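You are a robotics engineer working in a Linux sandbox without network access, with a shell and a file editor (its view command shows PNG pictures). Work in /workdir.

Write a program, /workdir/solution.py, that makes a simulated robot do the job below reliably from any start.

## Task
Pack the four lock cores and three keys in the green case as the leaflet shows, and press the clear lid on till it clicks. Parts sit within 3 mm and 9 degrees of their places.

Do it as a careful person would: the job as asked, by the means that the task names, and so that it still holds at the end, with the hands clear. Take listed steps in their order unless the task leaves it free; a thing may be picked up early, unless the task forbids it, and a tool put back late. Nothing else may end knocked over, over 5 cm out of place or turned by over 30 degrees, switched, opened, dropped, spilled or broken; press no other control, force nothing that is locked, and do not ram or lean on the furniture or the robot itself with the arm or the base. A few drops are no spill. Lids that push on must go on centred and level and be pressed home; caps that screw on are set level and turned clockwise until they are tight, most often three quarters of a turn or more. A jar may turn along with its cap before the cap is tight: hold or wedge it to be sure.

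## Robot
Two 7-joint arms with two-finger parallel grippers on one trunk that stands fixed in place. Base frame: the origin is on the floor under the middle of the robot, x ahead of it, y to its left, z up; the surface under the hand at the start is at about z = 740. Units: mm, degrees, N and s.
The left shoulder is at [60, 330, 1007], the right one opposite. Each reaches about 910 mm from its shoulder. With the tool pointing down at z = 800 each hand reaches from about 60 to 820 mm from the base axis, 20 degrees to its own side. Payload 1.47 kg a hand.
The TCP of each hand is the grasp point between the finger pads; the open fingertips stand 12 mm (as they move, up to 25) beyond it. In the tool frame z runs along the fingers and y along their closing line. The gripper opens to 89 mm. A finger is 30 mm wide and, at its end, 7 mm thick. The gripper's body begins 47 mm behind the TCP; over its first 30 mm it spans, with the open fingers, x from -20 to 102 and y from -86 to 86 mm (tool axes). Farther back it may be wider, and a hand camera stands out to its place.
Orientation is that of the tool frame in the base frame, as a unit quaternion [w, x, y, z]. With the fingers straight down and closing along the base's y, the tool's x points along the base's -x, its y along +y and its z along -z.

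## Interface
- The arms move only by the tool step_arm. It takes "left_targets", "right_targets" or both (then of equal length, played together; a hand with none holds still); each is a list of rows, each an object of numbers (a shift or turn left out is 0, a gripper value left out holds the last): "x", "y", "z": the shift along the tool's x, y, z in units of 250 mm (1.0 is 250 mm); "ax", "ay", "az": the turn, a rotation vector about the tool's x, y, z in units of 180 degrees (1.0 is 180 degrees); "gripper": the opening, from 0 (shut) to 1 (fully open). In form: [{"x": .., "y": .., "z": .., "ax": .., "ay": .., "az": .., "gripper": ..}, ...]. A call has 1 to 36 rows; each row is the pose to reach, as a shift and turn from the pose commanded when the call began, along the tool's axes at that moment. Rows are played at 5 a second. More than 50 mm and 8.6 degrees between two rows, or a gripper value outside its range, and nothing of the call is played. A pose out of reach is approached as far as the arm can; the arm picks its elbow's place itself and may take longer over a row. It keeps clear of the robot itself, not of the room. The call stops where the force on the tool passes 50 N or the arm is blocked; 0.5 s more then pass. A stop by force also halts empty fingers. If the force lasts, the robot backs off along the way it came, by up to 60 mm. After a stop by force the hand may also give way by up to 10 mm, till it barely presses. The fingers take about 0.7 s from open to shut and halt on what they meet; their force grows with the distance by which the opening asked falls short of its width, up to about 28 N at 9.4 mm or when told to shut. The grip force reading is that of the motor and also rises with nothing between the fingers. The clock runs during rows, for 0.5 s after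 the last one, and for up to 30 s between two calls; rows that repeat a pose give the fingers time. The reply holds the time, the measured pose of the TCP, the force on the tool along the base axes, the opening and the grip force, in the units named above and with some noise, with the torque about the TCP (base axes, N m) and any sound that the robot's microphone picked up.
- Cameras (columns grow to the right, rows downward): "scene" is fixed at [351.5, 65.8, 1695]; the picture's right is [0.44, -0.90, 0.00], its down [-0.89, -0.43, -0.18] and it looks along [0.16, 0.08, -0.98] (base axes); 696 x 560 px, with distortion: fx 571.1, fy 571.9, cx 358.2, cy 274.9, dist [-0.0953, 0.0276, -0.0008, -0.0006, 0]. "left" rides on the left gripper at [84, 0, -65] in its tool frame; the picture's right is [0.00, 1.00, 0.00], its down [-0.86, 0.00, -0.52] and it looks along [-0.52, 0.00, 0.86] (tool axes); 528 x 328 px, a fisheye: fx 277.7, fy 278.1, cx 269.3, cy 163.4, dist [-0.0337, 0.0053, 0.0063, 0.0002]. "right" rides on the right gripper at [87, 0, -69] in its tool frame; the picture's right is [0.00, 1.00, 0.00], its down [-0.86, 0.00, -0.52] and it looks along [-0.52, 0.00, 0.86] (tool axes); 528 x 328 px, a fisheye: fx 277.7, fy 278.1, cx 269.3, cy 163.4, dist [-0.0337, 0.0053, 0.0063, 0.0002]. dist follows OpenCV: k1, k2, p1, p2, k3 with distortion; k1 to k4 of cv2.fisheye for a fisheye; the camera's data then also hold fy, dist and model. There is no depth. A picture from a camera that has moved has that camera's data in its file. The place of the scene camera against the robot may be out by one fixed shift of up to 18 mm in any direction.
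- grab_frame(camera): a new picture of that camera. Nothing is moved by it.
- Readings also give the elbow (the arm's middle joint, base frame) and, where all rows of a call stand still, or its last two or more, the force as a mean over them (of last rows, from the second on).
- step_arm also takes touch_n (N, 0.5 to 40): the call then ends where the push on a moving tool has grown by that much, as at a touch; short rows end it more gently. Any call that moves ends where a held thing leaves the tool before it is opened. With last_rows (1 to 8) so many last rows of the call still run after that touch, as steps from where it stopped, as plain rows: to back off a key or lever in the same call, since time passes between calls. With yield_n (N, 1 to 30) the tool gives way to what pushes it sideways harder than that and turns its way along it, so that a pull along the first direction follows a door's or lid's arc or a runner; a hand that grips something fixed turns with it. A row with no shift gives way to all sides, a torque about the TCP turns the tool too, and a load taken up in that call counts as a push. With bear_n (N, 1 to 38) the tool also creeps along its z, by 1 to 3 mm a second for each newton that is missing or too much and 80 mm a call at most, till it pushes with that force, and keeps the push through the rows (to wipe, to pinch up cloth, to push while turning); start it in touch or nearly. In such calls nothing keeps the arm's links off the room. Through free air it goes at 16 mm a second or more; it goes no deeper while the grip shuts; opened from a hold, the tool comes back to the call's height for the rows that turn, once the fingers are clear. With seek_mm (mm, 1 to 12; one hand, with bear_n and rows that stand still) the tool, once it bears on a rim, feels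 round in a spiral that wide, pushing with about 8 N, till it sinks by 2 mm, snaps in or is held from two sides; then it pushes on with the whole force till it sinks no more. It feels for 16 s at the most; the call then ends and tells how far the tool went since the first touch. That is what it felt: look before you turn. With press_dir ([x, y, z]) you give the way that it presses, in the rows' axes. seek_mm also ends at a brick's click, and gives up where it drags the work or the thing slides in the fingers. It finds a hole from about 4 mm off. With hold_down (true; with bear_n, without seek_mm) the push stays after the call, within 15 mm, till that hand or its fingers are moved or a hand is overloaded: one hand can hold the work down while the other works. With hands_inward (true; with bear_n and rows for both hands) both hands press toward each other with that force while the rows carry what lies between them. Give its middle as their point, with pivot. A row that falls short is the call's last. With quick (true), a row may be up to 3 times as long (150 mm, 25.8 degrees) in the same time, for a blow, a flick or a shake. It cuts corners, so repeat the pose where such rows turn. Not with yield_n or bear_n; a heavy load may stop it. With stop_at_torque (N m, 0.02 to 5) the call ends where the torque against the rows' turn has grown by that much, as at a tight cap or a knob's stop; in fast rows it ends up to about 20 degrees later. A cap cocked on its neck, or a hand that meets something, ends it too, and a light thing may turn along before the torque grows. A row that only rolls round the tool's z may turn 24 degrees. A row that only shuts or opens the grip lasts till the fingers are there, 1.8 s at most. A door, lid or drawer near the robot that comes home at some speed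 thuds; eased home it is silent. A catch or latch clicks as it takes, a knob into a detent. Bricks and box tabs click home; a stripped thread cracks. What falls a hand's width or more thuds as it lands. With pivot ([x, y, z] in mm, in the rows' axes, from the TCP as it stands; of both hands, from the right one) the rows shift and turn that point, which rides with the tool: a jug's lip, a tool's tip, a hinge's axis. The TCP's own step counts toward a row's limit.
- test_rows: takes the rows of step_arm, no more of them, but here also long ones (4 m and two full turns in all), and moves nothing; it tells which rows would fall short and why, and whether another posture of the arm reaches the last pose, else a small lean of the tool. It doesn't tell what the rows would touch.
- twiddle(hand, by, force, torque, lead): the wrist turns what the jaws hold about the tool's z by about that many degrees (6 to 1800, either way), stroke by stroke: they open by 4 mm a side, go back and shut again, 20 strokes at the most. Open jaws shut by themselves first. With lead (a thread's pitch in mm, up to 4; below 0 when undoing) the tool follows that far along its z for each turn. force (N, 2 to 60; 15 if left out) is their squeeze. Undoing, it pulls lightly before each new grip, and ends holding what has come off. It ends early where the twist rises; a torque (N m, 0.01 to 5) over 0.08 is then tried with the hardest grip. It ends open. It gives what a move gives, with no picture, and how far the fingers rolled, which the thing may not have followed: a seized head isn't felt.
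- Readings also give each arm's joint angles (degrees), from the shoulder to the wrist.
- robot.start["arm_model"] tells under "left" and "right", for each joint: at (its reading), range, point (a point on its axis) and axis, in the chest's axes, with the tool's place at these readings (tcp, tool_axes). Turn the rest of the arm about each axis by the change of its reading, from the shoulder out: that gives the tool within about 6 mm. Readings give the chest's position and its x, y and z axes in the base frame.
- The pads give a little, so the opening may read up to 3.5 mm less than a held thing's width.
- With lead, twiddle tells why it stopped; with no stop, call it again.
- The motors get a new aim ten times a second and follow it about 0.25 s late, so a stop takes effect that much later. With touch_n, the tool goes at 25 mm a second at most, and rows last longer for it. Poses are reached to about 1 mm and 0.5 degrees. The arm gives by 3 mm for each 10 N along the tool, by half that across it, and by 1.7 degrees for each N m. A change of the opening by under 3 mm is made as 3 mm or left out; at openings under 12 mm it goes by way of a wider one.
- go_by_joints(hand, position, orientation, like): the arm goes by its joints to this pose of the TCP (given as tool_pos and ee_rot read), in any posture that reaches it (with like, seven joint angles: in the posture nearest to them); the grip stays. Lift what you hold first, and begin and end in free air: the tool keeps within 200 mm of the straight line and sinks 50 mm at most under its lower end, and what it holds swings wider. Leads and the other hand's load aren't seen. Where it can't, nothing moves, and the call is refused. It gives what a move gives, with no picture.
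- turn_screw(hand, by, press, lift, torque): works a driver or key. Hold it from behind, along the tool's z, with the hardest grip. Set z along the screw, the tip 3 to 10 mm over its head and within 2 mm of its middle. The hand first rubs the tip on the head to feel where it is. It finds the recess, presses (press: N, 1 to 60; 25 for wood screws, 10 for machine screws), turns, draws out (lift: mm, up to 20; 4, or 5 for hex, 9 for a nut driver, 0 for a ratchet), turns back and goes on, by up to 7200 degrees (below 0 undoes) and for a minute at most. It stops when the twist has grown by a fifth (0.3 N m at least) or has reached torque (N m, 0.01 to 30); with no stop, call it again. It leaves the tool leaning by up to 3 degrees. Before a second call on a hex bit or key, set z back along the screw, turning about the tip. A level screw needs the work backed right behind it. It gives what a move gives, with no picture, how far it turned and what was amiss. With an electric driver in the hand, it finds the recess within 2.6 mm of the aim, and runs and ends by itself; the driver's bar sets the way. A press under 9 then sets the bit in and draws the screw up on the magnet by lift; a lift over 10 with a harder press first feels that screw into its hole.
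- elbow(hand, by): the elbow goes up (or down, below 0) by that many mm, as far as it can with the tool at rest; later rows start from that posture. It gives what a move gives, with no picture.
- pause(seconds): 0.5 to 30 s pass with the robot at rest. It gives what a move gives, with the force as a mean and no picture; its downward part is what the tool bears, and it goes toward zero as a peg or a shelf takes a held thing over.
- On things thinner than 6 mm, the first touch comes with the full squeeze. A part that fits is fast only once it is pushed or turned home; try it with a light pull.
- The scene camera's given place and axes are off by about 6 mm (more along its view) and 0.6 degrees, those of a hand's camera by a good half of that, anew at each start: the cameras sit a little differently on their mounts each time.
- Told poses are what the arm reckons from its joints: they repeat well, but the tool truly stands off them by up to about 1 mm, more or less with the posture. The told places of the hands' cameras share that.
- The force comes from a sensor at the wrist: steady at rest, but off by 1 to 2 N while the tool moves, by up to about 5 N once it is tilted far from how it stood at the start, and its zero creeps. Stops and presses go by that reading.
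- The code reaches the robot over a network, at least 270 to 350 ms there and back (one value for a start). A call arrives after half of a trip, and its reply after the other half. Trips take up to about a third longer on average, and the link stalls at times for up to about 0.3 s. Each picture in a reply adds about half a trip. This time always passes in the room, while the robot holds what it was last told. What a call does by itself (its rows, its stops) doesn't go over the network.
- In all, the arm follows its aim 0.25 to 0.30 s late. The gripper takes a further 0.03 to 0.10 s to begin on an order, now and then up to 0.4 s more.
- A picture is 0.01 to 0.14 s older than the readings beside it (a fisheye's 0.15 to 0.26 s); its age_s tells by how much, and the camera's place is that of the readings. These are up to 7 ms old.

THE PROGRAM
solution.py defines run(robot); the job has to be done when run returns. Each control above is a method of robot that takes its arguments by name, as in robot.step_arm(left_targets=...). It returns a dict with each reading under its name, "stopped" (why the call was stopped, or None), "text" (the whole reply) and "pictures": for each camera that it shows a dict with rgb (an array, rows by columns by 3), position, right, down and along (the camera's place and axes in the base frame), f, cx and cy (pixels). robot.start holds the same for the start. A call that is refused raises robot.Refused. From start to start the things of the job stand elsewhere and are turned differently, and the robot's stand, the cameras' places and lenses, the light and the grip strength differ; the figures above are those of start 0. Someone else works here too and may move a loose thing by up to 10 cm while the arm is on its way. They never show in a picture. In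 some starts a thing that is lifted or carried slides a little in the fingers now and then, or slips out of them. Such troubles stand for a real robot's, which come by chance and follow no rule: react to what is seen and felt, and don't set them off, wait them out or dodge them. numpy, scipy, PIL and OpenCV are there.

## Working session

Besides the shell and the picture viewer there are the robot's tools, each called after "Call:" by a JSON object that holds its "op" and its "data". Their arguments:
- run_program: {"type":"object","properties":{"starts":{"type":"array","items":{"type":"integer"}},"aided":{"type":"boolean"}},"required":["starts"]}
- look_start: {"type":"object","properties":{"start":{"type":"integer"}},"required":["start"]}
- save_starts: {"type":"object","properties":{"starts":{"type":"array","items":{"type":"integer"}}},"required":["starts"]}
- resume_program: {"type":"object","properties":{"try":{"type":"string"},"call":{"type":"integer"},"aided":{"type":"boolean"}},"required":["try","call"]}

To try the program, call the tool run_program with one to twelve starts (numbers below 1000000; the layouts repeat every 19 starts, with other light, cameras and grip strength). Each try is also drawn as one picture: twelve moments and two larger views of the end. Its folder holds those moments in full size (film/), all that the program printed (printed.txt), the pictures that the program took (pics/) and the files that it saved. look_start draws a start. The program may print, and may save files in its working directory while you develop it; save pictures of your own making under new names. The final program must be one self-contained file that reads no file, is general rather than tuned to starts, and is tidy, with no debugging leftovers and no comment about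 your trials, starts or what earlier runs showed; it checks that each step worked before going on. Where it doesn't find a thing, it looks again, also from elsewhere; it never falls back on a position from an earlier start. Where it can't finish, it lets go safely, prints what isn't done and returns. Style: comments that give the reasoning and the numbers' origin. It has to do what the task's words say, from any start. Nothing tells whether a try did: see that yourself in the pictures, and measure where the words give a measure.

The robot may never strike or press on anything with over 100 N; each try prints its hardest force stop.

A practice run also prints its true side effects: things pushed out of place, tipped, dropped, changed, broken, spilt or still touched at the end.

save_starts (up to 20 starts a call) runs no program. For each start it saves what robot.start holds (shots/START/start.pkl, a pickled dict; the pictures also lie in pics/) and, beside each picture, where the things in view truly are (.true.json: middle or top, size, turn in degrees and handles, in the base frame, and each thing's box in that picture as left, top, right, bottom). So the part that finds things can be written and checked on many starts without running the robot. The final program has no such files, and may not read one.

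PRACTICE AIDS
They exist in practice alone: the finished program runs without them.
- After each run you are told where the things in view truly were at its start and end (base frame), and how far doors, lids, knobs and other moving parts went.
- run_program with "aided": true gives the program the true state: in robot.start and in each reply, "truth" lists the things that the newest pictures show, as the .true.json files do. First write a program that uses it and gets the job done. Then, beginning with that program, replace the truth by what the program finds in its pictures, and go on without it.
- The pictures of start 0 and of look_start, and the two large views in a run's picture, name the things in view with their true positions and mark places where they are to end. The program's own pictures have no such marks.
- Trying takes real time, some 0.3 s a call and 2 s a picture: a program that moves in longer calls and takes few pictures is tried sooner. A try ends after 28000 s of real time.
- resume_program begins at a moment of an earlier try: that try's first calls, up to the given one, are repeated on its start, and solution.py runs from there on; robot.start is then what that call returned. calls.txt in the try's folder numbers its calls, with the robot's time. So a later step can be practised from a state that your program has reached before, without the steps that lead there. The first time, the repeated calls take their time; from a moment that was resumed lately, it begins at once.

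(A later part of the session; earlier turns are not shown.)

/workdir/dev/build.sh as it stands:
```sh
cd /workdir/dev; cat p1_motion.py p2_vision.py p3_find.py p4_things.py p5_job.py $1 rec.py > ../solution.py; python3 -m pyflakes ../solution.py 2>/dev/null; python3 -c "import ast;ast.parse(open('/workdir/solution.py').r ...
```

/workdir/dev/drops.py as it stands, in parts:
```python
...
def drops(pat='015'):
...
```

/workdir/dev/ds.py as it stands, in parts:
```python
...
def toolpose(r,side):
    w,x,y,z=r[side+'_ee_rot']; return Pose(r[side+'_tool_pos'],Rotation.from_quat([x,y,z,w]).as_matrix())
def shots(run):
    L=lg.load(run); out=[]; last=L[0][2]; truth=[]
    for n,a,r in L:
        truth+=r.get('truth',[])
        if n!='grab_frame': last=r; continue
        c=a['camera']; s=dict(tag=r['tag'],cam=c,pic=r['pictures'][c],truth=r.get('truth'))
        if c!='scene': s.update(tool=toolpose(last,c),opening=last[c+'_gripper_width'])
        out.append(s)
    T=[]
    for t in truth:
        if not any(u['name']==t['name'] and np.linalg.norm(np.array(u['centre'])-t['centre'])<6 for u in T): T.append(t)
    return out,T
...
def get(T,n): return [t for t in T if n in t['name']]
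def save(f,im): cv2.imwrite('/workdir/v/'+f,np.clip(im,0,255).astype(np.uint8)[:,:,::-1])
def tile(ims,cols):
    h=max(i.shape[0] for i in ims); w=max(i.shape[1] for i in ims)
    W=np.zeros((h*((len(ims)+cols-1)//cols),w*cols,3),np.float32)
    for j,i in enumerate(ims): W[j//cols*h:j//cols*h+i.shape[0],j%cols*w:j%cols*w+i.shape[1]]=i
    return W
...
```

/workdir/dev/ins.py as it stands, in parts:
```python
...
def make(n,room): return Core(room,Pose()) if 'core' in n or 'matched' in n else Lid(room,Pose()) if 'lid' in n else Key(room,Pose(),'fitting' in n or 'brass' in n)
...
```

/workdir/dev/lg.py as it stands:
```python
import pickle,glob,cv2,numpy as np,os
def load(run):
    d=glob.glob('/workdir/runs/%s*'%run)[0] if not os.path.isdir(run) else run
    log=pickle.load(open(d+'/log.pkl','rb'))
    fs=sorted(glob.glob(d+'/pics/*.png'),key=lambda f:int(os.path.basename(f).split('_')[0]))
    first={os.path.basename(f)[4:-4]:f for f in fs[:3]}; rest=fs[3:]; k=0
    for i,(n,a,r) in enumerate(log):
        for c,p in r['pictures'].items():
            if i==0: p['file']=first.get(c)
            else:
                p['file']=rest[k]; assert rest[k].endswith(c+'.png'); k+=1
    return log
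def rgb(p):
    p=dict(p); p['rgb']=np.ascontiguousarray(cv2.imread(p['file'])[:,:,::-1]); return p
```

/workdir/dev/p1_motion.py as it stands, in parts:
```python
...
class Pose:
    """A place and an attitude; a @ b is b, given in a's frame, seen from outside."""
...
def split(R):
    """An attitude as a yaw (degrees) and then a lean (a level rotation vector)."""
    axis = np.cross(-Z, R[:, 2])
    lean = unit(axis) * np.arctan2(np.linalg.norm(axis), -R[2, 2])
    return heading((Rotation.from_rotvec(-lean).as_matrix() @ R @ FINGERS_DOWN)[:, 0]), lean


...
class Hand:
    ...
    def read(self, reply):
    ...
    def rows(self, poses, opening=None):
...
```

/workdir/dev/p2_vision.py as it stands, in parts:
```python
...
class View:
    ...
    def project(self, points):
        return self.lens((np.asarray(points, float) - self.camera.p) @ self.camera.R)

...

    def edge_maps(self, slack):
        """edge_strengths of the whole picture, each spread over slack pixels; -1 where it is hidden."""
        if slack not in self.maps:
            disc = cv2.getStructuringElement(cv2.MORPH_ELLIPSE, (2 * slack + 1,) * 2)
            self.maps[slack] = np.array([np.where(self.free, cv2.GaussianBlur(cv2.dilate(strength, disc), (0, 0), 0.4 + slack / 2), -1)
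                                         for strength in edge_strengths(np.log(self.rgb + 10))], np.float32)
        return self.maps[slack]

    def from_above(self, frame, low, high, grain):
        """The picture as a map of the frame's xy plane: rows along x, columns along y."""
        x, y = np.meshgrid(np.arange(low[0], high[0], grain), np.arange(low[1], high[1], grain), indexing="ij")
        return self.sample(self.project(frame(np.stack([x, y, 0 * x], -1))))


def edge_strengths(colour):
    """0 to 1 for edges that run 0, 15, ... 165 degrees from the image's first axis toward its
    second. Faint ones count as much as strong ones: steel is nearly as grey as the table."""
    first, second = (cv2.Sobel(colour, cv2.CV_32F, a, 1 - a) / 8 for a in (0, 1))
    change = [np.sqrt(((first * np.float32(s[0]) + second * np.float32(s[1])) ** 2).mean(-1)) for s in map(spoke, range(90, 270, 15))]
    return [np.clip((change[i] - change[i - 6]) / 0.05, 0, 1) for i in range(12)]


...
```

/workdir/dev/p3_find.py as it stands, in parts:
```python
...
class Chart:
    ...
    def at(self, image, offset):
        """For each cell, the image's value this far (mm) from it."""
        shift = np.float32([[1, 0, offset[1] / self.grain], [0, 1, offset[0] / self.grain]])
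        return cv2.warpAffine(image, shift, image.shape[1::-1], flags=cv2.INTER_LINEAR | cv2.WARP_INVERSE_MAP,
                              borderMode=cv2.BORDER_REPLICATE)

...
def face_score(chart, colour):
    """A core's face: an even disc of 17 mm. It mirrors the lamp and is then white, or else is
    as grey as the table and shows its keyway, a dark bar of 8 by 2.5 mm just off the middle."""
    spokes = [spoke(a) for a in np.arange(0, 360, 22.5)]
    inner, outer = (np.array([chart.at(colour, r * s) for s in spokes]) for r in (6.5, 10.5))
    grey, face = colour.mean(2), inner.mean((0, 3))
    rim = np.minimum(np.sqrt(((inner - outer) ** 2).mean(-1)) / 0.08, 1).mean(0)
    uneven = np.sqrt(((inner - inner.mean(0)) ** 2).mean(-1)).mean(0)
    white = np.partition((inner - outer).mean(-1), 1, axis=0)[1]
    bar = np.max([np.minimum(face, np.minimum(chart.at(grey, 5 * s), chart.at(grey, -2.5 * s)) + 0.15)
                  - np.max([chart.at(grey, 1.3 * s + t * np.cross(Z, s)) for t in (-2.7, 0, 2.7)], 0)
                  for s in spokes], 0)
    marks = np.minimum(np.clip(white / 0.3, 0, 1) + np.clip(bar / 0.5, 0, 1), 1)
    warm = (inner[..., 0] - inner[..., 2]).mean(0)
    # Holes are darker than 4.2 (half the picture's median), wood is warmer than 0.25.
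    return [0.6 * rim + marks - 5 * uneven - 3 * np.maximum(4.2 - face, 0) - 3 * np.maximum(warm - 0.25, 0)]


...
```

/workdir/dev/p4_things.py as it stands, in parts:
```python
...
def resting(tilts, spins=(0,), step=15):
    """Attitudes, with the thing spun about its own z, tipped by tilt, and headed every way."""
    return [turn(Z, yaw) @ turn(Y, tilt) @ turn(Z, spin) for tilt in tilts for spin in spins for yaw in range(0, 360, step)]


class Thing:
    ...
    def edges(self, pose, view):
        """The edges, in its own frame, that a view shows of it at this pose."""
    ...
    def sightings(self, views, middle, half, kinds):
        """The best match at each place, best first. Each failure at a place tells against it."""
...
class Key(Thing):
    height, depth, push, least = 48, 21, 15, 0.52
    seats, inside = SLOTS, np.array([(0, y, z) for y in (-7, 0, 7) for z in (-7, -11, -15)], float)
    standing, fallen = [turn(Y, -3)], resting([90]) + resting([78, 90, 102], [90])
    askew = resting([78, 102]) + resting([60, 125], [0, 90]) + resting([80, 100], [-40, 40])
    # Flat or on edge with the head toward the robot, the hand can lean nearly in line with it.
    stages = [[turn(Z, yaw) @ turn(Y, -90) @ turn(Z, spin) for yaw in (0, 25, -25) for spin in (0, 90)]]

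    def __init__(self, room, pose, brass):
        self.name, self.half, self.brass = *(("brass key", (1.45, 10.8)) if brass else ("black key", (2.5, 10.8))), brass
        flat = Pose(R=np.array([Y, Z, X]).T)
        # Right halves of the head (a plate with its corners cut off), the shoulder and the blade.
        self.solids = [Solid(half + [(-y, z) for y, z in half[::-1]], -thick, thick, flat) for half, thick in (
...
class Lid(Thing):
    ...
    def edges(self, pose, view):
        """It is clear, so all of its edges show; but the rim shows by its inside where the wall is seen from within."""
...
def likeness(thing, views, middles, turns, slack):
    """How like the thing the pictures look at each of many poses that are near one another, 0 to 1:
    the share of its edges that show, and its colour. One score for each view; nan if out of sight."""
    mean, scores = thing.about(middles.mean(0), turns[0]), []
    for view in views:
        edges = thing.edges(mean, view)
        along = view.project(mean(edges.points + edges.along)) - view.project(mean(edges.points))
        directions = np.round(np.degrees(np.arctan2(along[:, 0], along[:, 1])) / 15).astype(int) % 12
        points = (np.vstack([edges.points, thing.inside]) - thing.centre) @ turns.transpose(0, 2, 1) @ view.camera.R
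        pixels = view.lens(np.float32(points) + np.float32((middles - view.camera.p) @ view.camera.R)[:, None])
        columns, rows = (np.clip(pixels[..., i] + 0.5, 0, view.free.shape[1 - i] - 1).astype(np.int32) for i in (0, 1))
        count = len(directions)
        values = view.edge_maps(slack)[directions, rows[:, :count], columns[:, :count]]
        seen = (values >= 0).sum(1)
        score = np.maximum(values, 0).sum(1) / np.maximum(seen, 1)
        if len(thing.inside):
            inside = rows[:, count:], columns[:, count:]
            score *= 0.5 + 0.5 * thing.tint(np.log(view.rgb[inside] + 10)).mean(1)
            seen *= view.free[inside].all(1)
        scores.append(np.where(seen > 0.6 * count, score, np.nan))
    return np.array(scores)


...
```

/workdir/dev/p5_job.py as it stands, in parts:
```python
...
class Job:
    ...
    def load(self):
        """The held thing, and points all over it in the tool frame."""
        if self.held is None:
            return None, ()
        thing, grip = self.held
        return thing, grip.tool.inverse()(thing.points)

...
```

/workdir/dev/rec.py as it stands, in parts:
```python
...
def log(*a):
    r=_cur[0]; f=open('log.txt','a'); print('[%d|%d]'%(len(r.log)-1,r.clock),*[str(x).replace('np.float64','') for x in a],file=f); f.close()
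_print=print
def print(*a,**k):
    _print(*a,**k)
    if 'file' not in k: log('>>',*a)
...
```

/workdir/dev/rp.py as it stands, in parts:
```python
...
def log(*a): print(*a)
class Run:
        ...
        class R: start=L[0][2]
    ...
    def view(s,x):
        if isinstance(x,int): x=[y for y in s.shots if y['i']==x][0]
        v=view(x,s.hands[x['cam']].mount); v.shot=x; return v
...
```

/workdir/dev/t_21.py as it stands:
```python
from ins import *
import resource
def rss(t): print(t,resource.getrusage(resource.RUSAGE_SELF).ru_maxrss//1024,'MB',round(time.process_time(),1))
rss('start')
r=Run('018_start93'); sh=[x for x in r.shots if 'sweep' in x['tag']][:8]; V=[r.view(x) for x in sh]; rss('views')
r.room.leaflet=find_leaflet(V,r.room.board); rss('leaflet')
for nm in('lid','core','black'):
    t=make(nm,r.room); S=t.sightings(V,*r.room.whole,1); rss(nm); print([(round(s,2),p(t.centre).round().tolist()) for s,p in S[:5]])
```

```bash
cd /workdir/dev && python3 - <<'E'
from ds import *
L=lg.load('018_start88')
for i in list(range(319,324))+list(range(505,514)):
    n,a,r=L[i]; s='left' if i<400 else 'right'
    print(i,n,{k:(v if 'targets' not in k else len(v)) for k,v in a.items()},r.get(s+'_tool_pos'),r.get(s+'_force'),str(r.get('stopped'))[:150])
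print(L[321][2]['text'][:700])
ims=[]
for i in (492,497,502,505,507,516,525,534,543):
    n,a,r=L[i]
    if 'right' in r['pictures']:
        im=lg.rgb(r['pictures']['right'])['rgb'][90:328,150:390]; im=cv2.resize(im,None,fx=1.5,fy=1.5,interpolation=cv2.INTER_CUBIC); cv2.putText(im,str(i),(5,20),0,.6,(255,255,0),2); ims.append(im)
    print(i,n,list(r['pictures']))
save('a.png',tile(ims,4))
E
```

```text
319 test_rows {'left_targets': 3} None None None
320 step_arm {'left_targets': 18} [486.3, -140.4, 794.7] [0.4, 0.4, 0.4] None
321 step_arm {'left_targets': 20, 'touch_n': 6} [486.7, -140.0, 778.0] [0.5, 0.2, 0.3] stopped in row 19 (left hand): the force on the tool changed by as much as was asked; the commanded pose now lies on the row's line, as far along as t
322 step_arm {'left_targets': 15, 'touch_n': 15} [418.1, -121.5, 777.7] [0.6, 0.1, 0.0] None
323 step_arm {'left_targets': 3} [418.7, -121.4, 850.9] [0.4, 0.6, -0.3] None
505 pause {'seconds': 0.5} [577.0, -30.9, 838.0] [-0.3, 0.3, -0.2] None
506 step_arm {'right_targets': 1} [575.9, -31.4, 837.8] [-0.6, 0.1, -0.1] None
507 step_arm {'right_targets': 19, 'touch_n': 7} [575.7, -31.3, 831.1] [-0.2, -0.3, 0.3] stopped in row 9 (right hand): the force on the tool changed by as much as was asked; the commanded pose now lies on the row's line, as far along as t
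508 step_arm {'right_targets': 1} [575.7, -31.1, 834.0] [-0.2, 0.4, -0.2] None
509 step_arm {'right_targets': 1} [574.3, -30.9, 833.9] [-0.3, 0.3, -0.1] None
510 step_arm {'right_targets': 16, 'touch_n': 7} [574.7, -30.8, 831.0] [-0.3, 0.3, -0.2] stopped in row 7 (right hand): the force on the tool changed by as much as was asked; the commanded pose now lies on the row's line, as far along as t
511 step_arm {'right_targets': 1} [574.2, -30.9, 834.0] [-0.2, 0.3, -0.7] None
512 step_arm {'right_targets': 1} [577.3, -30.5, 833.8] [-0.3, 0.3, -0.5] None
513 step_arm {'right_targets': 16, 'touch_n': 7} [578.3, -30.9, 830.8] [-0.4, 0.1, 0.1] stopped in row 6 (right hand): the force on the tool changed by as much as was asked; the commanded pose now lies on the row's line, as far along as t
clock: 617.2
left_tool_pos: [486.7, -140.0, 778.0]
left_ee_rot: [0.001, 0.707, -0.707, 0.0]
left_force: [0.5, 0.2, 0.3]
left_moment: [-0.05, 0.06, 0.0]
left_gripper_width: 0.0
left_finger_force: 16.8
left_joint angles: [33.5, 46.4, 19.0, 83.7, -17.1, 52.7, -32.5]
left_elbow: [256.0, 180.2, 1173.0]
right_tool_pos: [580.5, -439.3, 988.7]
right_ee_rot: [0.001, 0.705, 0.709, 0.001]
right_force: [-0.4, 0.4, -0.1]
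right_moment: [-0.05, -0.07, 0.0]
right_gripper_width: 39.6
right_finger_force: 0.0
right_joint angles: [-11.3, 11.1, -0.7, 99.7, 0.1, 69.1, -102.2]
right_elbow: [165.9, -352.0, 1284.1]
left joints allow a turn about the tool's z of: [160.0, -240.0]
chest position: [-0.1, -0.1, 1007.1]
c
492 grab_frame ['right']
497 step_arm []
502 grab_frame ['right']
505 pause []
507 step_arm []
516 step_arm []
525 step_arm []
534 step_arm []
543 step_arm []
```

View /workdir/v/a.png

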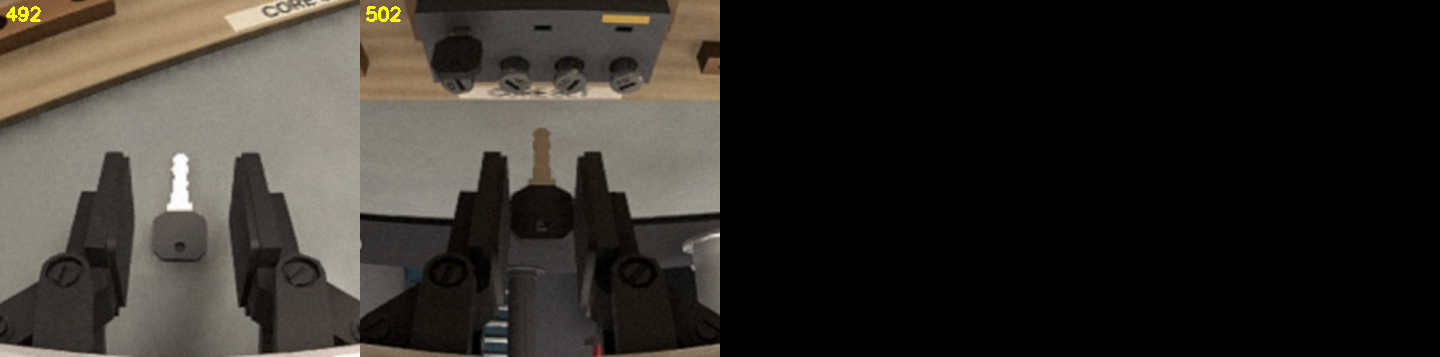

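```bash
cd /workdir/runs && sed -n '/^\[796|/,$p' 018_start88/log.txt | cut -c1-170 | head -40; echo; echo 94; sed -n '/INJECT/,$p' 018_start94/log.txt | grep -v "poke\|above\|case\|ground" | cut -c1-170 | head -50
```

```text
[796|1559] plan black key right hold 1 low final True cost 26.0 pick (-155, 65, -65) place (-180, 25, 25) goal [15.   0.1 27. ]
[813|1589] measured black key 4 0.5 LOST [389.6 -70.3 742.5] moved 0.0 tilt 90 -155
[834|1624] hunt black key 70 4 [((0.43), [375, -93, 749]), ((0.42), [365, -71, 751]), ((0.33), [458, -66, 749]), ((0.32), [456, -37, 751])]
[834|1624] hunt black key 135 4 [((0.54), [510, 4, 775]), ((0.52), [506, -66, 776]), ((0.47), [506, -15, 768]), ((0.44), [506, -35, 778])]
[852|1670] measured black key 4 0.54  [510.2   1.3 774. ] moved 4.0 tilt 102 89
[874|1714] measured black key 4 0.5 LOST [510.2   1.3 774. ] moved 0.0 tilt 102 89
[891|1740] hunt black key 70 4 [((0.66), [509, 3, 776]), ((0.56), [555, -6, 793]), ((0.52), [512, -64, 773]), ((0.49), [537, 8, 790])]
[908|1771] measured black key 4 0.53  [510.4   1.9 774.4] moved 6.9 tilt 102 88
[930|1815] measured black key 4 0.5 LOST [510.4   1.9 774.4] moved 0.0 tilt 102 88
[947|1840] hunt black key 70 4 [((0.61), [510, 4, 775]), ((0.55), [554, -6, 793]), ((0.53), [510, -60, 775]), ((0.49), [537, 8, 790])]
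[966|1874] measured black key 4 0.51 LOST [509.9   4.1 775.2] moved 0.0 tilt 102 88
[966|1874] hunt black key 135 4 [((0.59), [552, -6, 791]), ((0.58), [511, -49, 773]), ((0.52), [376, -93, 749]), ((0.49), [537, 8, 790])]
[983|1917] measured black key 4 0.52 LOST [552.   -5.8 790.6] moved 0.0 tilt 78 89
[999|1943] measured black key 4 0.5 LOST [510.7 -49.3 772.8] moved 0.0 tilt 90 -92
[1015|1971] measured black key 4 0.45 LOST [376.  -93.  748.9] moved 0.0 tilt 78 116
[1052|2020] hunt black key None 8 [((0.59), [511, -67, 773]), ((0.57), [510, -24, 784]), ((0.55), [685, 327, 787]), ((0.53), [717, -392, 776])]
[1071|2080] measured black key 4 0.47 LOST [510.6 -66.8 772.8] moved 0.0 tilt 90 -82
[1087|2105] measured black key 4 0.53  [510.4 -16.2 772.8] moved 57.2 tilt 90 90
[1112|2156] measured black key 4 0.38 LOST [510.4 -16.2 772.8] moved 0.0 tilt 90 90
[1129|2181] hunt black key 70 4 [((0.55), [510, -17, 776]), ((0.5), [554, 23, 785]), ((0.47), [538, 11, 790]), ((0.43), [552, -5, 795])]
[1129|2181] hunt black key 135 4 [((0.55), [553, 22, 790]), ((0.53), [510, -7, 770]), ((0.46), [538, 11, 790]), ((0.45), [374, -70, 755])]
[1146|2224] measured black key 4 0.46 LOST [552.6  21.8 789.6] moved 0.0 tilt 78 -89
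[1162|2252] measured black key 4 0.42 LOST [510.2  -7.2 769.9] moved 0.0 tilt 78 90
[1199|2299] hunt black key None 8 [((0.79), [570, -64, 777]), ((0.69), [569, -27, 777]), ((0.66), [541, 30, 773]), ((0.59), [673, 337, 797])]
[1216|2356] measured black key 4 0.53  [566.1 -55.2 770.7] moved 9.7 tilt 78 -90
[1238|2398] measured black key 4 0.52 LOST [566.1 -55.2 770.7] moved 0.0 tilt 78 -90
[1255|2425] hunt black key 70 4 [((0.56), [568, 16, 775]), ((0.54), [568, -7, 773]), ((0.48), [567, -62, 769]), ((0.43), [553, -6, 791])]
[1255|2425] hunt black key 135 4 [((0.54), [567, -8, 773]), ((0.54), [526, 30, 784]), ((0.42), [541, 7, 790]), ((0.41), [545, 22, 778])]
[1272|2467] measured black key 4 0.54  [567.8 -15.8 772.4] moved 56.3 tilt 90 -91
[1279|2490] >> Stopped: gave up on a black key. Not done: black key, brass key, lid.
[1281|2494] real 3142 cpu 412

94
[245|429] INJECT black key 4 4 [604.2 -42.5 884.7]
[246|432] >> dropped on purpose; trying again
[265|460] hunt black key 70 4 [((0.79), [607, -40, 779]), ((0.46), [613, -54, 791]), ((0.41), [564, -45, 769]), ((0.38), [587, -20, 773])]
[283|500] measured black key 4 0.67  [607.1 -40.1 779.6] moved 0.9 tilt 0 0
[288|513] felt -0.8 [ 0.  -0.1  0.4] (-90, 0, 0)
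[290|514] plan black key right hold 0  final True cost 2.7 pick (-90, 3, 0) place (-90, 0, 0) goal [15.  0. 31.]
[299|529] measured black key 2 0.8  [ 563.6 -243.9  773.3] moved 1.9 tilt 3 -180
[300|529] plan black key right hold 0  final True cost 2.7 pick (-90, 3, 0) place (-90, 0, 0) goal [15.  0. 31.]
[307|544] gripped 4.8 23.8 [ 0.3 -0.3 -0.3] off [-0.1 -0.1  0.3]
[311|550] INJECT black key 1 5 [ 569.8 -211.1  884.7]
[312|551] >> dropped on purpose; trying again
[330|577] hunt black key 70 4 [((0.47), [546, -211, 762]), ((0.41), [588, -142, 776]), ((0.41), [530, -225, 752]), ((0.37), [523, -201, 752])]
[330|577] hunt black key 135 4 [((0.51), [588, -142, 776]), ((0.46), [546, -211, 762]), ((0.41), [700, -106, 760]), ((0.4), [516, -212, 752])]
[347|637] measured black key 4 0.35 LOST [ 587.8 -141.9  775.7] moved 0.0 tilt 102 4
[383|686] hunt black key None 8 [((0.65), [543, -210, 762]), ((0.64), [779, -447, 755]), ((0.63), [608, -55, 789]), ((0.55), [562, -43, 771])]
[402|747] measured black key 4 0.77  [ 543.9 -210.7  759.5] moved 10.5 tilt 109 -179
[407|767] drag [-70.   0.   0.] (-90, 0, 0) [-0.6 -0.6 -3.3] [-0.4 -0.5  0.5]
[408|771] dragged [-69.9   0.5  -0.5] [-0.2 -0.4 -0.4] None
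[426|801] measured black key 4 0.07 LOST [ 474.  -210.2  759.5] moved 0.0 tilt 109 -179
[444|831] hunt black key 70 4 [((0.49), [542, -211, 762]), ((0.44), [533, -225, 752]), ((0.21), [510, -216, 764]), ((0.05), [482, -268, 742])]
[444|831] hunt black key 135 4 [((0.49), [542, -211, 762]), ((0.39), [555, -121, 777]), ((0.38), [517, -210, 752]), ((0.37), [574, -123, 789])]
[462|885] measured black key 4 0.76  [ 543.6 -210.6  759.9] moved 11.1 tilt 111 -179
[467|908] drag [-68. -18.   0.] (-90, 0, 0) [ 0.1 -0.2 -3.6] [-0.8 -0.1  0.1]
[468|912] dragged [-67.3 -17.5   0.2] [-0.2 -0.2 -0.5] None
[486|944] measured black key 4 0.14 LOST [ 476.3 -228.1  759.9] moved 0.0 tilt 111 -179
[505|976] hunt black key 70 4 [((0.49), [542, -211, 762]), ((0.41), [529, -225, 752]), ((0.26), [508, -229, 749]), ((0.23), [508, -274, 751])]
[505|976] hunt black key 135 4 [((0.45), [581, -141, 766]), ((0.44), [542, -208, 764]), ((0.42), [573, -137, 783]), ((0.42), [534, -224, 752])]
[539|1048] hunt black key None 8 [((0.77), [618, -111, 777]), ((0.68), [619, -54, 783]), ((0.68), [595, -20, 777]), ((0.6), [721, 287, 797])]
[559|1109] measured black key 4 0.57  [ 617.8 -106.8  774.1] moved 5.4 tilt 90 -92
[581|1152] measured black key 4 0.59  [ 617.7 -105.   774.1] moved 1.7 tilt 90 -92
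[603|1192] measured black key 4 0.58  [ 617.9 -104.6  774.7] moved 0.7 tilt 90 -92
[625|1233] measured black key 4 0.54  [ 618.2 -107.4  774.5] moved 2.8 tilt 90 -91
[647|1274] measured black key 4 0.57  [ 617.7 -108.3  774.1] moved 1.2 tilt 90 -92
[669|1315] measured black key 4 0.55  [ 617.8 -109.7  774. ] moved 1.6 tilt 90 -91
[691|1354] measured black key 4 0.58  [ 617.8 -107.8  774.1] moved 2.0 tilt 90 -91
[714|1394] measured black key 4 0.55  [618.  -95.7 773.8] moved 12.1 tilt 90 -92
[736|1433] measured black key 4 0.55  [ 617.8 -103.   773.9] moved 7.3 tilt 90 -91
[758|1473] measured black key 4 0.57  [ 617.5 -104.6  774.1] moved 1.7 tilt 90 -92
[780|1512] measured black key 4 0.54  [ 617.8 -102.6  774. ] moved 2.0 tilt 90 -92
[785|1526] >> Stopped: gave up on a black key. Not done: black key, brass key, lid.
[787|1529] real 2188 cpu 340
```

```bash
cd /workdir/runs && grep -n -B3 -A2 "seems to\|grip on the" 018_start89/log.txt | cut -c1-170; sed -n '/INJECT lid/,$p' 018_start89/log.txt | grep -v "poke\|above\|case\|ground" | cut -c1-170 | head -40; echo; grep -h -A12 "plan .* key.*hold [12].*final True" 018_start{86,89,90,93,95}/log.txt | grep "plan\|poke\|felt\|above" | cut -c1-150 | head -60
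```

```text
6-[78|110] plan lock core left hold 0  final True cost 1.8 pick (135, 0, 0) place (120, 0, 0) goal [-12.  42.  16.]
7-[87|126] measured lock core 2 0.85  [600.1 212.1 753.1] moved 1.9 tilt 0 0
8-[88|126] plan lock core left hold 0  final True cost 1.8 pick (135, 0, 0) place (120, 0, 0) goal [-12.  42.  16.]
9:[92|135] >> the lock core seems to have been moved; trying again
10-[94|138] plan lock core left hold 0  final True cost 3.0 pick (105, 6, -6) place (90, 6, -6) goal [-12.  42.  16.]
11-[102|163] measured lock core 2 0.17 LOST [600.1 212.1 753.1] moved 0.0 tilt 0 0
--
44-[302|563] measured lock core 4 0.99  [744.7 267.  747. ] moved 29.9 tilt 84 -92
45-[303|563] plan lock core left hold 1  final False cost 14.4 pick (-92, 0, 0) place (-120, 0, 0) goal [-156.7  -51.7  -27.3]
46-[313|583] gripped 16.8 27.7 [-0.4  0.6  0.7] off [ 0.3  0.1 -0.2]
47:[313|583] >> the grip on the lock core reads 16.8 mm; trying again
48-[316|586] plan lock core left hold 1  final False cost 16.3 pick (-92, 0, 0) place (-120, 0, 0) goal [-156.7  -51.7  -27.3]
49-[337|632] measured lock core 4 0.96  [746.1 270.1 746.6] moved 29.9 tilt 84 92
[700|1329] INJECT lid 10 12 [711.1  42.9 873.3]
[701|1331] >> dropped on purpose; trying again
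[719|1354] hunt lid 70 4 [((0.47), [690, 20, 800]), ((0.41), [747, 53, 778]), ((0.36), [688, -23, 805]), ((0.35), [689, 51, 800])]
[719|1354] hunt lid 135 4 [((0.66), [803, 51, 772]), ((0.47), [690, 20, 800]), ((0.43), [810, -75, 778]), ((0.41), [642, -8, 786])]
[737|1396] measured lid 4 0.65  [801.4  50.9 772.7] moved 46.8 tilt 180 2
[759|1444] measured lid 4 0.67  [801.3  50.8 772.9] moved 0.2 tilt 180 -178
[781|1490] measured lid 4 0.67  [801.3  50.7 772.8] moved 0.1 tilt 180 2
[803|1536] measured lid 4 0.67  [801.3  50.8 772.8] moved 0.1 tilt 180 2
[825|1584] measured lid 4 0.68  [801.3  50.8 772.8] moved 0.1 tilt 180 -178
[847|1630] measured lid 4 0.67  [801.3  50.9 772.9] moved 0.2 tilt 180 2
[869|1677] measured lid 4 0.66  [801.4  50.8 772.7] moved 0.2 tilt 180 -178
[891|1723] measured lid 4 0.66  [801.4  50.9 772.8] moved 0.1 tilt 180 2
[913|1770] measured lid 4 0.66  [801.2  50.8 772.8] moved 0.2 tilt 180 2
[935|1816] measured lid 4 0.67  [801.3  50.8 772.9] moved 0.1 tilt 180 -178
[957|1862] measured lid 4 0.66  [801.3  50.7 772.9] moved 0.2 tilt 180 -178
[979|1909] measured lid 4 0.66  [801.4  50.7 772.9] moved 0.0 tilt 180 2
[1001|1957] measured lid 4 0.67  [801.3  50.8 772.7] moved 0.2 tilt 180 -178
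[1006|1971] >> Stopped: gave up on a lid. Not done: lid.
[1008|1975] real 2499 cpu 206

[407|701] plan brass key right hold 1  final True cost 13.2 pick (180, 0, 0) place (-180, 0, 0) goal [ 15.2 -37.9  31. ]
[423|735] above [ 0.  -0.7 -0. ]
[425|740] poke 0 0 False 1.8 of 17.0 [-0.3  0.2  0.7] [ 1.2 -0.5 15.2]
[428|746] poke 2 0 True 17.3 of 17.0 [ 0.1 -0.2  0.6] [-0.8 -0.2 -0.3]
[435|760] felt -0.2 [-0.5  0.1  0.6] (179, 0, 0)
[437|761] plan lid right hold 0  final True cost 4.9 pick (-129, 18, -18) place (-90, 18, -18) goal [ 0.  0. 32.]
[447|777] plan lid right hold 0  final True cost 4.8 pick (-129, 18, -18) place (-90, 18, -18) goal [ 0.  0. 32.]
[432|811] plan brass key right hold 1 low final True cost 26.7 pick (-155, 65, -65) place (0, 25, 25) goal [ 14.9 -38.1  39. ]
[450|839] plan brass key right hold 1 low final True cost 26.7 pick (-155, 65, -65) place (0, 25, 25) goal [ 14.9 -38.1  39. ]
[470|880] above [-0.4  0.2 -0. ]
[472|884] poke 0 0 False 1.0 of 9.0 [ 0.5 -0.4 -0.1] [1.  0.4 8. ]
[475|890] poke 2 0 False 1.5 of 9.0 [ 0.6 -0.2 -0.9] [-0.7 -0.3  7.5]
[478|895] poke -2 0 True 8.5 of 9.0 [ 0.5  0.1 -0.9] [0.8 0.1 0.5]
[485|909] felt -0.9 [ 0.5 -0.4  0.5] (-30, 0, 0)
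[487|910] plan lid right hold 0  final True cost 0.9 pick (-89, 0, 0) place (-90, 0, 0) goal [ 0.  0. 32.]
[497|928] plan lid right hold 0  final True cost 0.9 pick (-89, 0, 0) place (-90, 0, 0) goal [ 0.  0. 32.]
```

```bash
cd /workdir/dev && python3 - <<'E'
from ins import *
ims=[]
r=Run('018_start88')
for x in r.shots:
    if 780<x['i']<835:
        T=[(t['name'][:5],np.round(t['centre']).tolist()) for t in x['truth'] if 'key' in t['name']]
        print(x['i'],x['tag'][1:3],T)
for i in (781,813,834):
    x=[y for y in r.shots if y['i']<=i][-1]; im=r.view(x).rgb.copy(); cv2.putText(im,str(x['i']),(30,20),0,.6,(255,255,0),2); ims.append(im)
r=Run('018_start89')
for i in (719,730,737):
    x=[y for y in r.shots if y['i']<=i][-1]; im=r.view(x).rgb.copy(); cv2.putText(im,str(x['i']),(30,20),0,.6,(255,255,0),2); ims.append(im)
print([t for t in x['truth'] if 'lid' in t['name']])
save('a.png',tile(ims,3))
E
```

```text
781 ['pick', 'advance'] [('black', [554.0, 8.0, 779.0]), ('black', [547.0, -33.0, 778.0]), ('fitti', [574.0, -167.0, 773.0])]
800 ['look_at', 'inspect'] []
804 ['look_at', 'inspect'] []
808 ['look_at', 'inspect'] []
812 ['look_at', 'inspect'] []
819 ['look_at', 'hunt'] []
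824 ['look_at', 'hunt'] []
829 ['look_at', 'hunt'] []
834 ['look_at', 'hunt'] []
[{'name': 'case lid', 'centre': [801.0, 52.0, 772.0], 'size': [125.0, 59.0, 47.0], 'yaw': 92.0, 'tilt': 180, 'foot_top_z': [749.0, 796.0]}]
```

View /workdir/v/a.png

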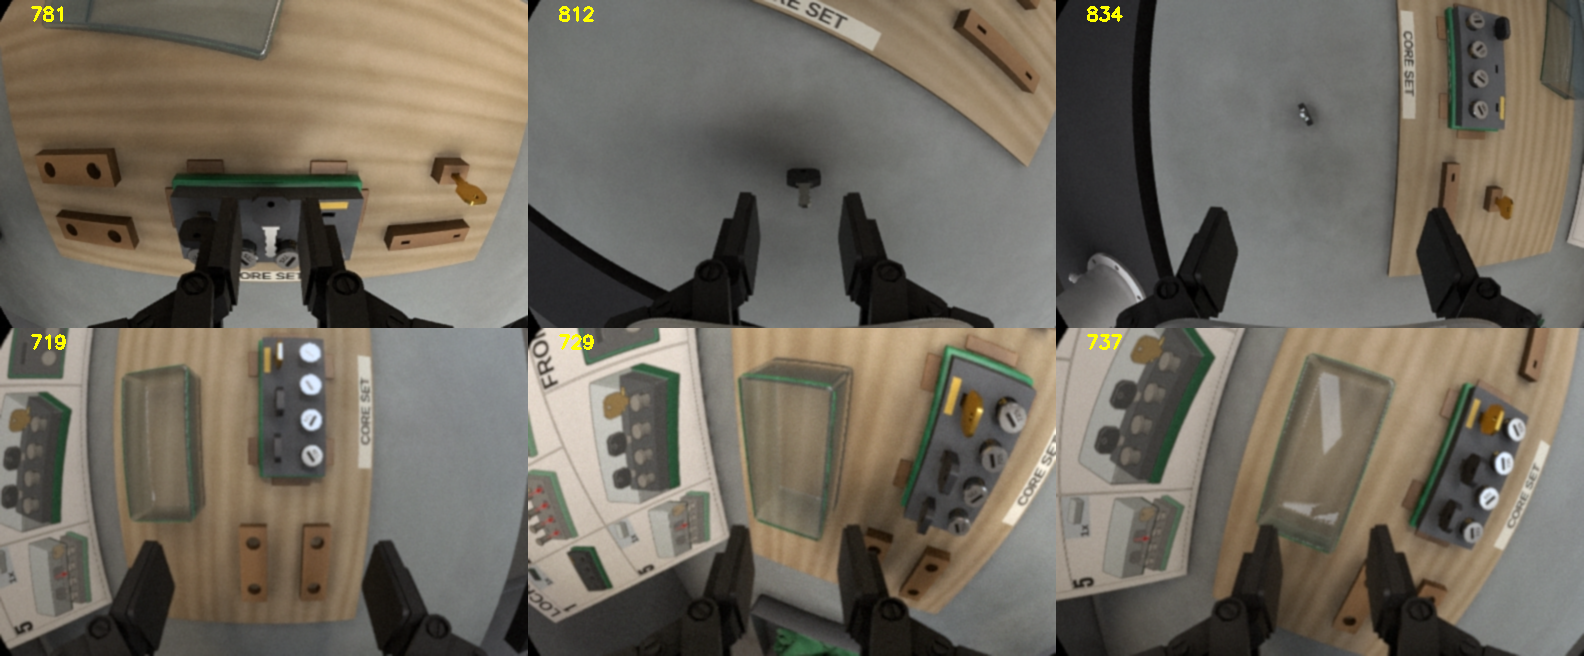

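```bash
cd /workdir/dev && cat drops.py; echo ----; cat t_16.py; ls ../runs | grep "^01[45]" | tr '\n' ' '
```

```text
from rp import *
import re
def drops(pat='015'):
    out=[]
    for d in sorted(glob.glob('/workdir/runs/%s*'%pat)):
        n=d.split('/')[-1]; r=None; ls=open(d+'/log.txt').read().split('\n')
        for k,l in enumerate(ls):
            m=re.match(r'\[(\d+)\|\d+\] DROP (\S+) (\[.*?\]) (\S+) (\S+)',l)
            if m:
                r=r or Run(n); i=int(m[1]); e=[int(x[1:].split('|')[0]) for x in ls[k:] if 'END' in x][0]
                out.append(dict(run=r,n=n[-2:],name=m[2],c=np.array(eval(m[3])),yaw=float(m[4]),tilt=float(m[5]),far=[x for x in r.shots if i-5<=x['i']<=i and 'document' in x['tag']],near=[x for x in r.shots if i<x['i']<=e]))
    return out
def crop(v,c,half,size):
    return np.clip(cv2.resize(cv2.getRectSubPix(v.rgb,(2*half,2*half),tuple(v.project(c))),(size,size),interpolation=cv2.INTER_CUBIC)*1.1,0,255).astype(np.uint8)
if __name__=='__main__':
    D=drops(); ims=[]; lids=[]
    for k,d in enumerate(D):
        if abs(d['c'][2]-773)<1 and d['name']!='lid' or d['name']=='matched' and d['tilt']<3 and d['c'][2]<765: continue
        for x in d['near'][:2 if d['name']=='lid' else 1]:
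            im=crop(d['run'].view(x),d['c'],130 if d['name']=='lid' else 65,200); cv2.putText(im,'%d %s t%d z%d'%(k,d['n'],d['tilt'],d['c'][2]),(3,14),0,.5,(255,255,0),1); (lids if d['name']=='lid' else ims).append(im)
    save('a.png',tile(ims+lids,8)); print(len(D),len(ims),len(lids))
----
from ins import *
D=drops(); P={**pickle.load(open('poses0.pkl','rb')),**pickle.load(open('poses1.pkl','rb'))}
def simulate(room,H,t,seat):
    pl=Planner(room,H); out=[]
    for k in range(5):
        plan=next(pl.plans(t,seat,H[0]),None)
        if plan is None:
            dr=pl.drag(t)
            if dr is None: out.append('NONE'); break
            out.append('drag %s %s'%(dr[2].round()[:2].astype(int).tolist(),att(dr[1])[::2])); t.pose=t.pose.shifted(dr[2]); continue
        g=plan.grip; out.append('%s h%d%s %.0f %s>%s%s'%(plan.hand.side[0],[h is g.hold for h in t.holds].index(True),'L'*int(g.low),plan.cost,att(plan.pick)[::2],att(plan.place)[::2],' s%d'%round(plan.goal.p[2]-seat.p[2]) if plan.final else ''))
        t.pose=plan.goal
        if plan.final: break
    return ' | '.join(out).replace(', ',',')
def packed(room,t):
    room.things=[t]; t.lost=False
    n={'lock core':2,'black key':5,'brass key':6,'lid':7}[t.name]
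    for i in range(n):
        u=make(['core']*4+['black']*2+['brass'] and (['core']*4+['black']*2+['brass'])[i],room); u.pose=u.nests()[i if i<4 else i-4]; u.lost=False; u.packed=True; room.things.append(u)
    return t.nests()[{'lock core':2,'black key':1,'brass key':2,'lid':0}[t.name]]
if __name__=='__main__':
  for k in sorted(P):
    if k%2!=int(sys.argv[1]) or k not in (24,45): continue
    d=D[k]; r=d['run']; t=make(d['name'],r.room); t.pose=Pose(*P[k]); seat=packed(r.room,t); t0=time.time()
    r.room.leaflet=r.room.board@Pose((175,0,-9))
    rel=r.room.case.inverse()(t.middle).round().astype(int).tolist()
    print(k,d['name'][:3],int(r.room.case.p[0]),rel,int(d['tilt']),simulate(r.room,list(r.hands.values()),t,seat),'%.0fs'%(time.time()-t0))
014_start38 014_start40 014_start41 014_start42 014_start43 014_start45 014_start46 014_start47 014_start48 014_start49 014_start50 014_start51 015_start58 015_start60 015_start66 015_start67 015_start68 015_start69 015_start71 015_start72 015_start74 015_start75 
```

```bash
cd /workdir/dev && python3 - <<'E'
s=open('p2_vision.py').read()
old=s[s.index('    def edge_maps(self, slack):'):s.index('    def from_above')]
new='''    def edge_maps(self, slack):
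        """edge_strengths of the whole picture in percent, each spread over slack pixels; -1 where it is hidden."""
        if slack not in self.maps:
            disc = cv2.getStructuringElement(cv2.MORPH_ELLIPSE, (2 * slack + 1,) * 2)
            spread = (cv2.GaussianBlur(cv2.dilate(strength, disc), (0, 0), 0.4 + slack / 2)
                      for strength in edge_strengths(np.log(self.rgb + 10)))
            self.maps[slack] = np.array([np.where(self.free, 100 * strength + 0.5, -1).astype(np.int8) for strength in spread])
        return self.maps[slack]

'''
s=s.replace(old,new); open('p2_vision.py','w').write(s)
s=open('p4_things.py').read()
s=s.replace("score = np.maximum(values, 0).sum(1) / np.maximum(seen, 1)","score = np.maximum(values, 0).sum(1) / np.maximum(seen, 1) / 100")
s=s.replace("resting([90]) + resting([78, 90, 102], [90])\n","resting([90]) + resting([78, 90, 102], [90]) + resting([180])[:12]\n")
open('p4_things.py','w').write(s)
E
python3 t_21.py 2>&1 | sed 's/np.float64//g' | cut -c1-150
cat > t_22.py <<'E'
# collects true and false key candidates with their views
from ins import *
out=[]
def add(r,n,name,sh,cands,T):
    for s,p in cands:
        t=make(name,r.room); c=p(t.centre); d=min([np.linalg.norm(np.array(u)-c) for u in T]+[99])
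        out.append(dict(n=n,name=name,idx=[x['i'] for x in sh],p=p.p,R=p.R,s=s,d=d))
if sys.argv[1]=='0':
  for d in sorted(glob.glob('/workdir/runs/018*')):
    n=d.split('/')[-1]
    if not glob.glob(d+'/log.txt'): continue
    r=Run(n); last=None
    for l in open(d+'/log.txt'):
        m=re.match(r'\[(\d+)\|\d+\] measured (black key|brass key) 4 (\S+) (LOST)? \[(.*?)\]',l)
        if not m: continue
        i=int(m[1]); c=np.array(m[5].split(),float); sh=[x for x in r.shots if x['i']<=i and 'inspect' in x['tag']][-4:]
        if last is not None and np.linalg.norm(c-last)<4: continue
        last=c
        T=[t['centre'] for x in r.shots if i-45<x['i']<i+30 for t in x['truth'] if 'key' in t['name']]
        t=make(m[2],r.room); r.room.things=[t]; V=[r.view(x) for x in sh]
        add(r,n,m[2],sh,t.sightings(V,c,(18,18),3)[:2],T)
else:
  for d in drops():
    if d['name'] in('lid','matched') or abs(d['c'][2]-773)<1: continue
    r=d['run']; t=make(d['name'],r.room); r.room.things=[t]; V=[r.view(x) for x in d['near'][:4]]
    T=[u['centre'] for x in d['near'] for u in x['truth'] if 'key' in u['name']]+[d['c']]
    add(r,'015_start'+d['n'],d['name'],d['near'][:4],t.sightings(V,d['c'],(18,18),3)[:1]+t.sightings(V,d['c'],(44,44),3)[:4],T)
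pickle.dump(out,open('cand%s.pkl'%sys.argv[1],'wb')); print(len(out))
E
(timeout 560 python3 t_22.py 0 2>&1 | tail -3) & (timeout 560 python3 t_22.py 1 2>&1 | tail -3); wait
```

```text
start 91 MB 0.5
views 130 MB 0.6
leaflet 130 MB 0.7
lid 240 MB 15.8
[((0.76), [700.0, 126.0, 772.0]), ((0.5), [541.0, 21.0, 800.0]), ((0.47), [562.0, 190.0, 772.0]), ((0.45), [506.0, 192.0, 772.0]), ((0.44), [645.0, 19
core 357 MB 23.9
[((1.19), [551.0, -91.0, 762.0]), ((1.07), [446.0, 5.0, 754.0]), ((1.02), [493.0, 137.0, 762.0]), ((0.99), [623.0, 269.0, 754.0]), ((0.43), [478.0, 29
black 357 MB 26.3
[((0.75), [515.0, -145.0, 773.0]), ((0.74), [515.0, -89.0, 773.0]), ((0.61), [568.0, -16.0, 780.0]), ((0.55), [482.0, 392.0, 810.0]), ((0.53), [569.0,
    log=pickle.load(open(d+'/log.pkl','rb'))
                    ~~~~^^^^^^^^^^^^^^^^^^^
FileNotFoundError: [Errno 2] No such file or directory: '/workdir/runs/018_start92/log.pkl'
62
```

```bash
cd /workdir/dev && python3 - <<'E'
s=open('p3_find.py').read()
old=s[s.index("    inner, outer = (np.array"):s.index("    bar = np.max([")]
new='''    inner = np.array([chart.at(colour, 6.5 * s) for s in spokes])
    grey, mean = colour.mean(2), inner.mean(0)
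    face, rim, uneven, steps = mean.mean(2), 0, 0, []
    for s, value in zip(spokes, inner):
        step = value - chart.at(colour, 10.5 * s)
        rim += np.minimum(np.sqrt((step ** 2).mean(2)) / 0.08, 1) / len(spokes)
        uneven += np.sqrt(((value - mean) ** 2).mean(2)) / len(spokes)
        steps.append(step.mean(2))
    white = np.partition(steps, 1, axis=0)[1]
'''
s=s.replace(old,new).replace("warm = (inner[..., 0] - inner[..., 2]).mean(0)","warm = mean[..., 0] - mean[..., 2]")
open('p3_find.py','w').write(s)
E
sed -i 's#/log.txt.): continue#/log.pkl'"'"'): continue#' t_22.py; (timeout 560 python3 t_22.py 0 2>&1 | tail -3) & (python3 t_21.py 2>&1 | sed 's/np.float64//g' | cut -c1-150 | grep -A1 core); wait; cat ../runs/018_start92/log.txt
```

```text
core 314 MB 18.8
[((1.19), [551.0, -91.0, 762.0]), ((1.07), [446.0, 5.0, 754.0]), ((1.02), [493.0, 137.0, 762.0]), ((0.99), [623.0, 269.0, 754.0]), ((0.43), [478.0, 29
74
[77|99] stock lid 0.78 [761.  92. 772.] True
```

```bash
cd /workdir/dev && cat > t_23.py <<'E'
from ins import *
C=pickle.load(open('cand0.pkl','rb'))+pickle.load(open('cand1.pkl','rb')); runs={}; rows=[]; seen=set(); ims=[]
for c in C:
    k=(c['n'],c['idx'][0],tuple(np.round(c['p']/3)))
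    if k in seen or c['s']<0.47: continue
    seen.add(k)
    if c['n'] not in runs: runs={c['n']:Run(c['n'])}
    r=runs[c['n']]; t=make(c['name'],r.room); r.room.things=[t]; t.pose=pose=Pose(c['p'],c['R']); F=[]
    for i in c['idx']:
        v=r.view(i); e=t.edges(pose,v); P=v.project(pose(e.points)); al=v.project(pose(e.points+e.along))-P
        d=np.round(np.degrees(np.arctan2(al[:,0],al[:,1]))/15).astype(int)%12; x=np.clip(P[:,0]+.5,0,527).astype(int); y=np.clip(P[:,1]+.5,0,327).astype(int)
        val=v.edge_maps(0)[d,y,x]/100; ok=val>=0
        if ok.mean()<0.6: continue
        head=e.points[:,2]>-20.6; lon=np.abs(e.along[:,2])>0.9
        m=lambda w: val[w&ok].mean() if (w&ok).any() else np.nan
        F.append([m(head&lon),m(head&~lon),m(~head&lon),m(~head&~lon),m(ok),(ok&~lon).sum()/ok.sum()])
    rows.append((c['d']<4.5,c['s'],c['d'],*np.nanmean(F,0),c['n'][-2:],c['name'][:3],(pose(t.centre)-r.room.case.p).round().astype(int).tolist(),int(np.degrees(np.arccos(pose.R[2,2])))))
pickle.dump(rows,open('rows.pkl','wb'))
for r in sorted(rows,key=lambda r:(r[0],r[1])):
    if r[0] and r[1]<0.76 or not r[0] and r[1]>0.52: print('TF'[not r[0]],' '.join('%.2f'%x for x in (r[1],)+r[3:8]),int(r[2]),*r[9:])
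print(sum(r[0] for r in rows),len(rows))
E
python3 t_23.py 2>&1 | grep -v Warn
```

```text
  rows.append((c['d']<4.5,c['s'],c['d'],*np.nanmean(F,0),c['n'][-2:],c['name'][:3],(pose(t.centre)-r.room.case.p).round().astype(int).tolist(),int(np.degrees(np.arccos(pose.R[2,2])))))
Traceback (most recent call last):
  File "/workdir/dev/t_23.py", line 17, in <module>
    rows.append((c['d']<4.5,c['s'],c['d'],*np.nanmean(F,0),c['n'][-2:],c['name'][:3],(pose(t.centre)-r.room.case.p).round().astype(int).tolist(),int(np.degrees(np.arccos(pose.R[2,2])))))
                                                                                                                                                 ~~~^^^^^^^^^^^^^^^^^^^^^^^^^^^^^^^^^^^^
ValueError: cannot convert float NaN to integer
```

```bash
cd /workdir/dev && sed -i 's/np.arccos(pose.R\[2,2\])/np.arccos(np.clip(pose.R[2,2],-1,1))/' t_23.py; python3 -W ignore t_23.py 2>&1
```

```text
F 0.53 0.86 0.91 0.20 0.19 0.55 18 88 bla [-46, -122, -24] 90
F 0.53 0.77 0.58 0.78 0.42 0.68 61 67 bla [0, 64, 1] 126
F 0.53 0.85 0.86 0.25 0.25 0.55 16 75 bla [-59, -63, -24] 90
F 0.53 0.48 0.42 0.80 0.44 0.58 41 94 bla [29, -1, -3] 90
F 0.53 0.89 0.92 0.22 0.15 0.56 18 88 bla [-46, -122, -24] 89
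F 0.53 0.88 0.93 0.20 0.14 0.56 19 88 bla [-46, -122, -24] 90
F 0.54 0.55 0.52 0.74 0.51 0.60 99 88 bla [-30, 31, -1] 101
F 0.54 0.86 0.81 0.22 0.42 0.55 19 58 bla [16, 38, 24] 180
F 0.54 0.57 0.45 0.74 0.40 0.57 99 88 bla [28, -13, 0] 102
F 0.55 0.74 0.46 0.83 0.47 0.65 64 94 bla [28, -25, -3] 90
F 0.56 0.47 0.40 0.90 0.69 0.64 99 88 bla [28, 27, -3] 89
F 0.57 0.68 0.49 0.81 0.52 0.65 67 94 bla [28, -28, -3] 89
F 0.59 0.98 0.90 0.51 0.11 0.68 28 72 bla [-34, -14, -17] 93
F 0.59 0.65 0.51 0.83 0.45 0.66 66 94 bla [29, -26, -3] 90
F 0.64 0.94 0.84 0.25 0.64 0.83 99 88 bla [13, 38, 3] 0
F 0.71 0.66 0.41 0.65 0.44 0.54 99 88 bla [28, -5, 11] 90
F 0.73 0.91 0.84 0.41 0.84 0.84 99 88 bla [13, 37, 3] 0
F 0.75 0.99 0.97 0.64 0.64 0.81 99 88 bla [-170, -53, -12] 180
F 0.78 0.98 0.99 0.66 0.48 0.81 99 88 bla [-170, -53, -12] 180
T 0.52 0.98 0.82 0.22 0.29 0.77 2 75 bla [-29, -111, -3] 2
T 0.58 0.84 0.80 0.52 0.92 0.70 2 68 bla [-9, -22, 17] 129
T 0.59 0.49 0.74 0.83 0.47 0.69 1 88 bla [7, -4, 2] 90
T 0.59 0.71 0.76 0.90 0.42 0.78 1 67 bla [43, 107, -11] 101
T 0.62 0.56 0.57 0.84 0.66 0.68 0 88 bla [-7, 0, 2] 89
T 0.62 0.56 0.56 0.79 0.68 0.66 1 88 bla [-8, 0, 2] 90
T 0.63 0.95 0.83 0.98 0.74 0.88 2 68 fit [-3, -75, -23] 83
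T 0.63 0.55 0.59 0.81 0.75 0.69 1 88 bla [-6, 0, 2] 89
T 0.64 0.99 0.86 0.94 0.73 0.89 2 68 fit [-3, -75, -23] 93
T 0.66 0.84 0.77 0.16 0.62 0.75 1 94 bla [17, 40, 3] 0
T 0.70 1.00 0.94 0.69 0.38 0.79 1 72 bla [-37, -41, -19] 85
T 0.71 1.00 0.98 0.66 0.54 0.81 1 88 bla [-152, 120, -34] 90
T 0.73 0.83 0.89 0.73 0.58 0.78 1 60 bla [-52, 12, -24] 89
T 0.74 0.62 0.95 0.74 0.55 0.78 1 58 bla [14, 24, 11] 90
T 0.74 0.88 0.86 0.48 0.80 0.83 1 93 bra [13, -38, 3] 0
T 0.74 0.89 0.92 0.78 0.66 0.82 1 72 bla [46, 16, -24] 89
T 0.75 0.98 0.86 0.59 0.60 0.80 1 89 bla [8, -33, 24] 3
32 69
```

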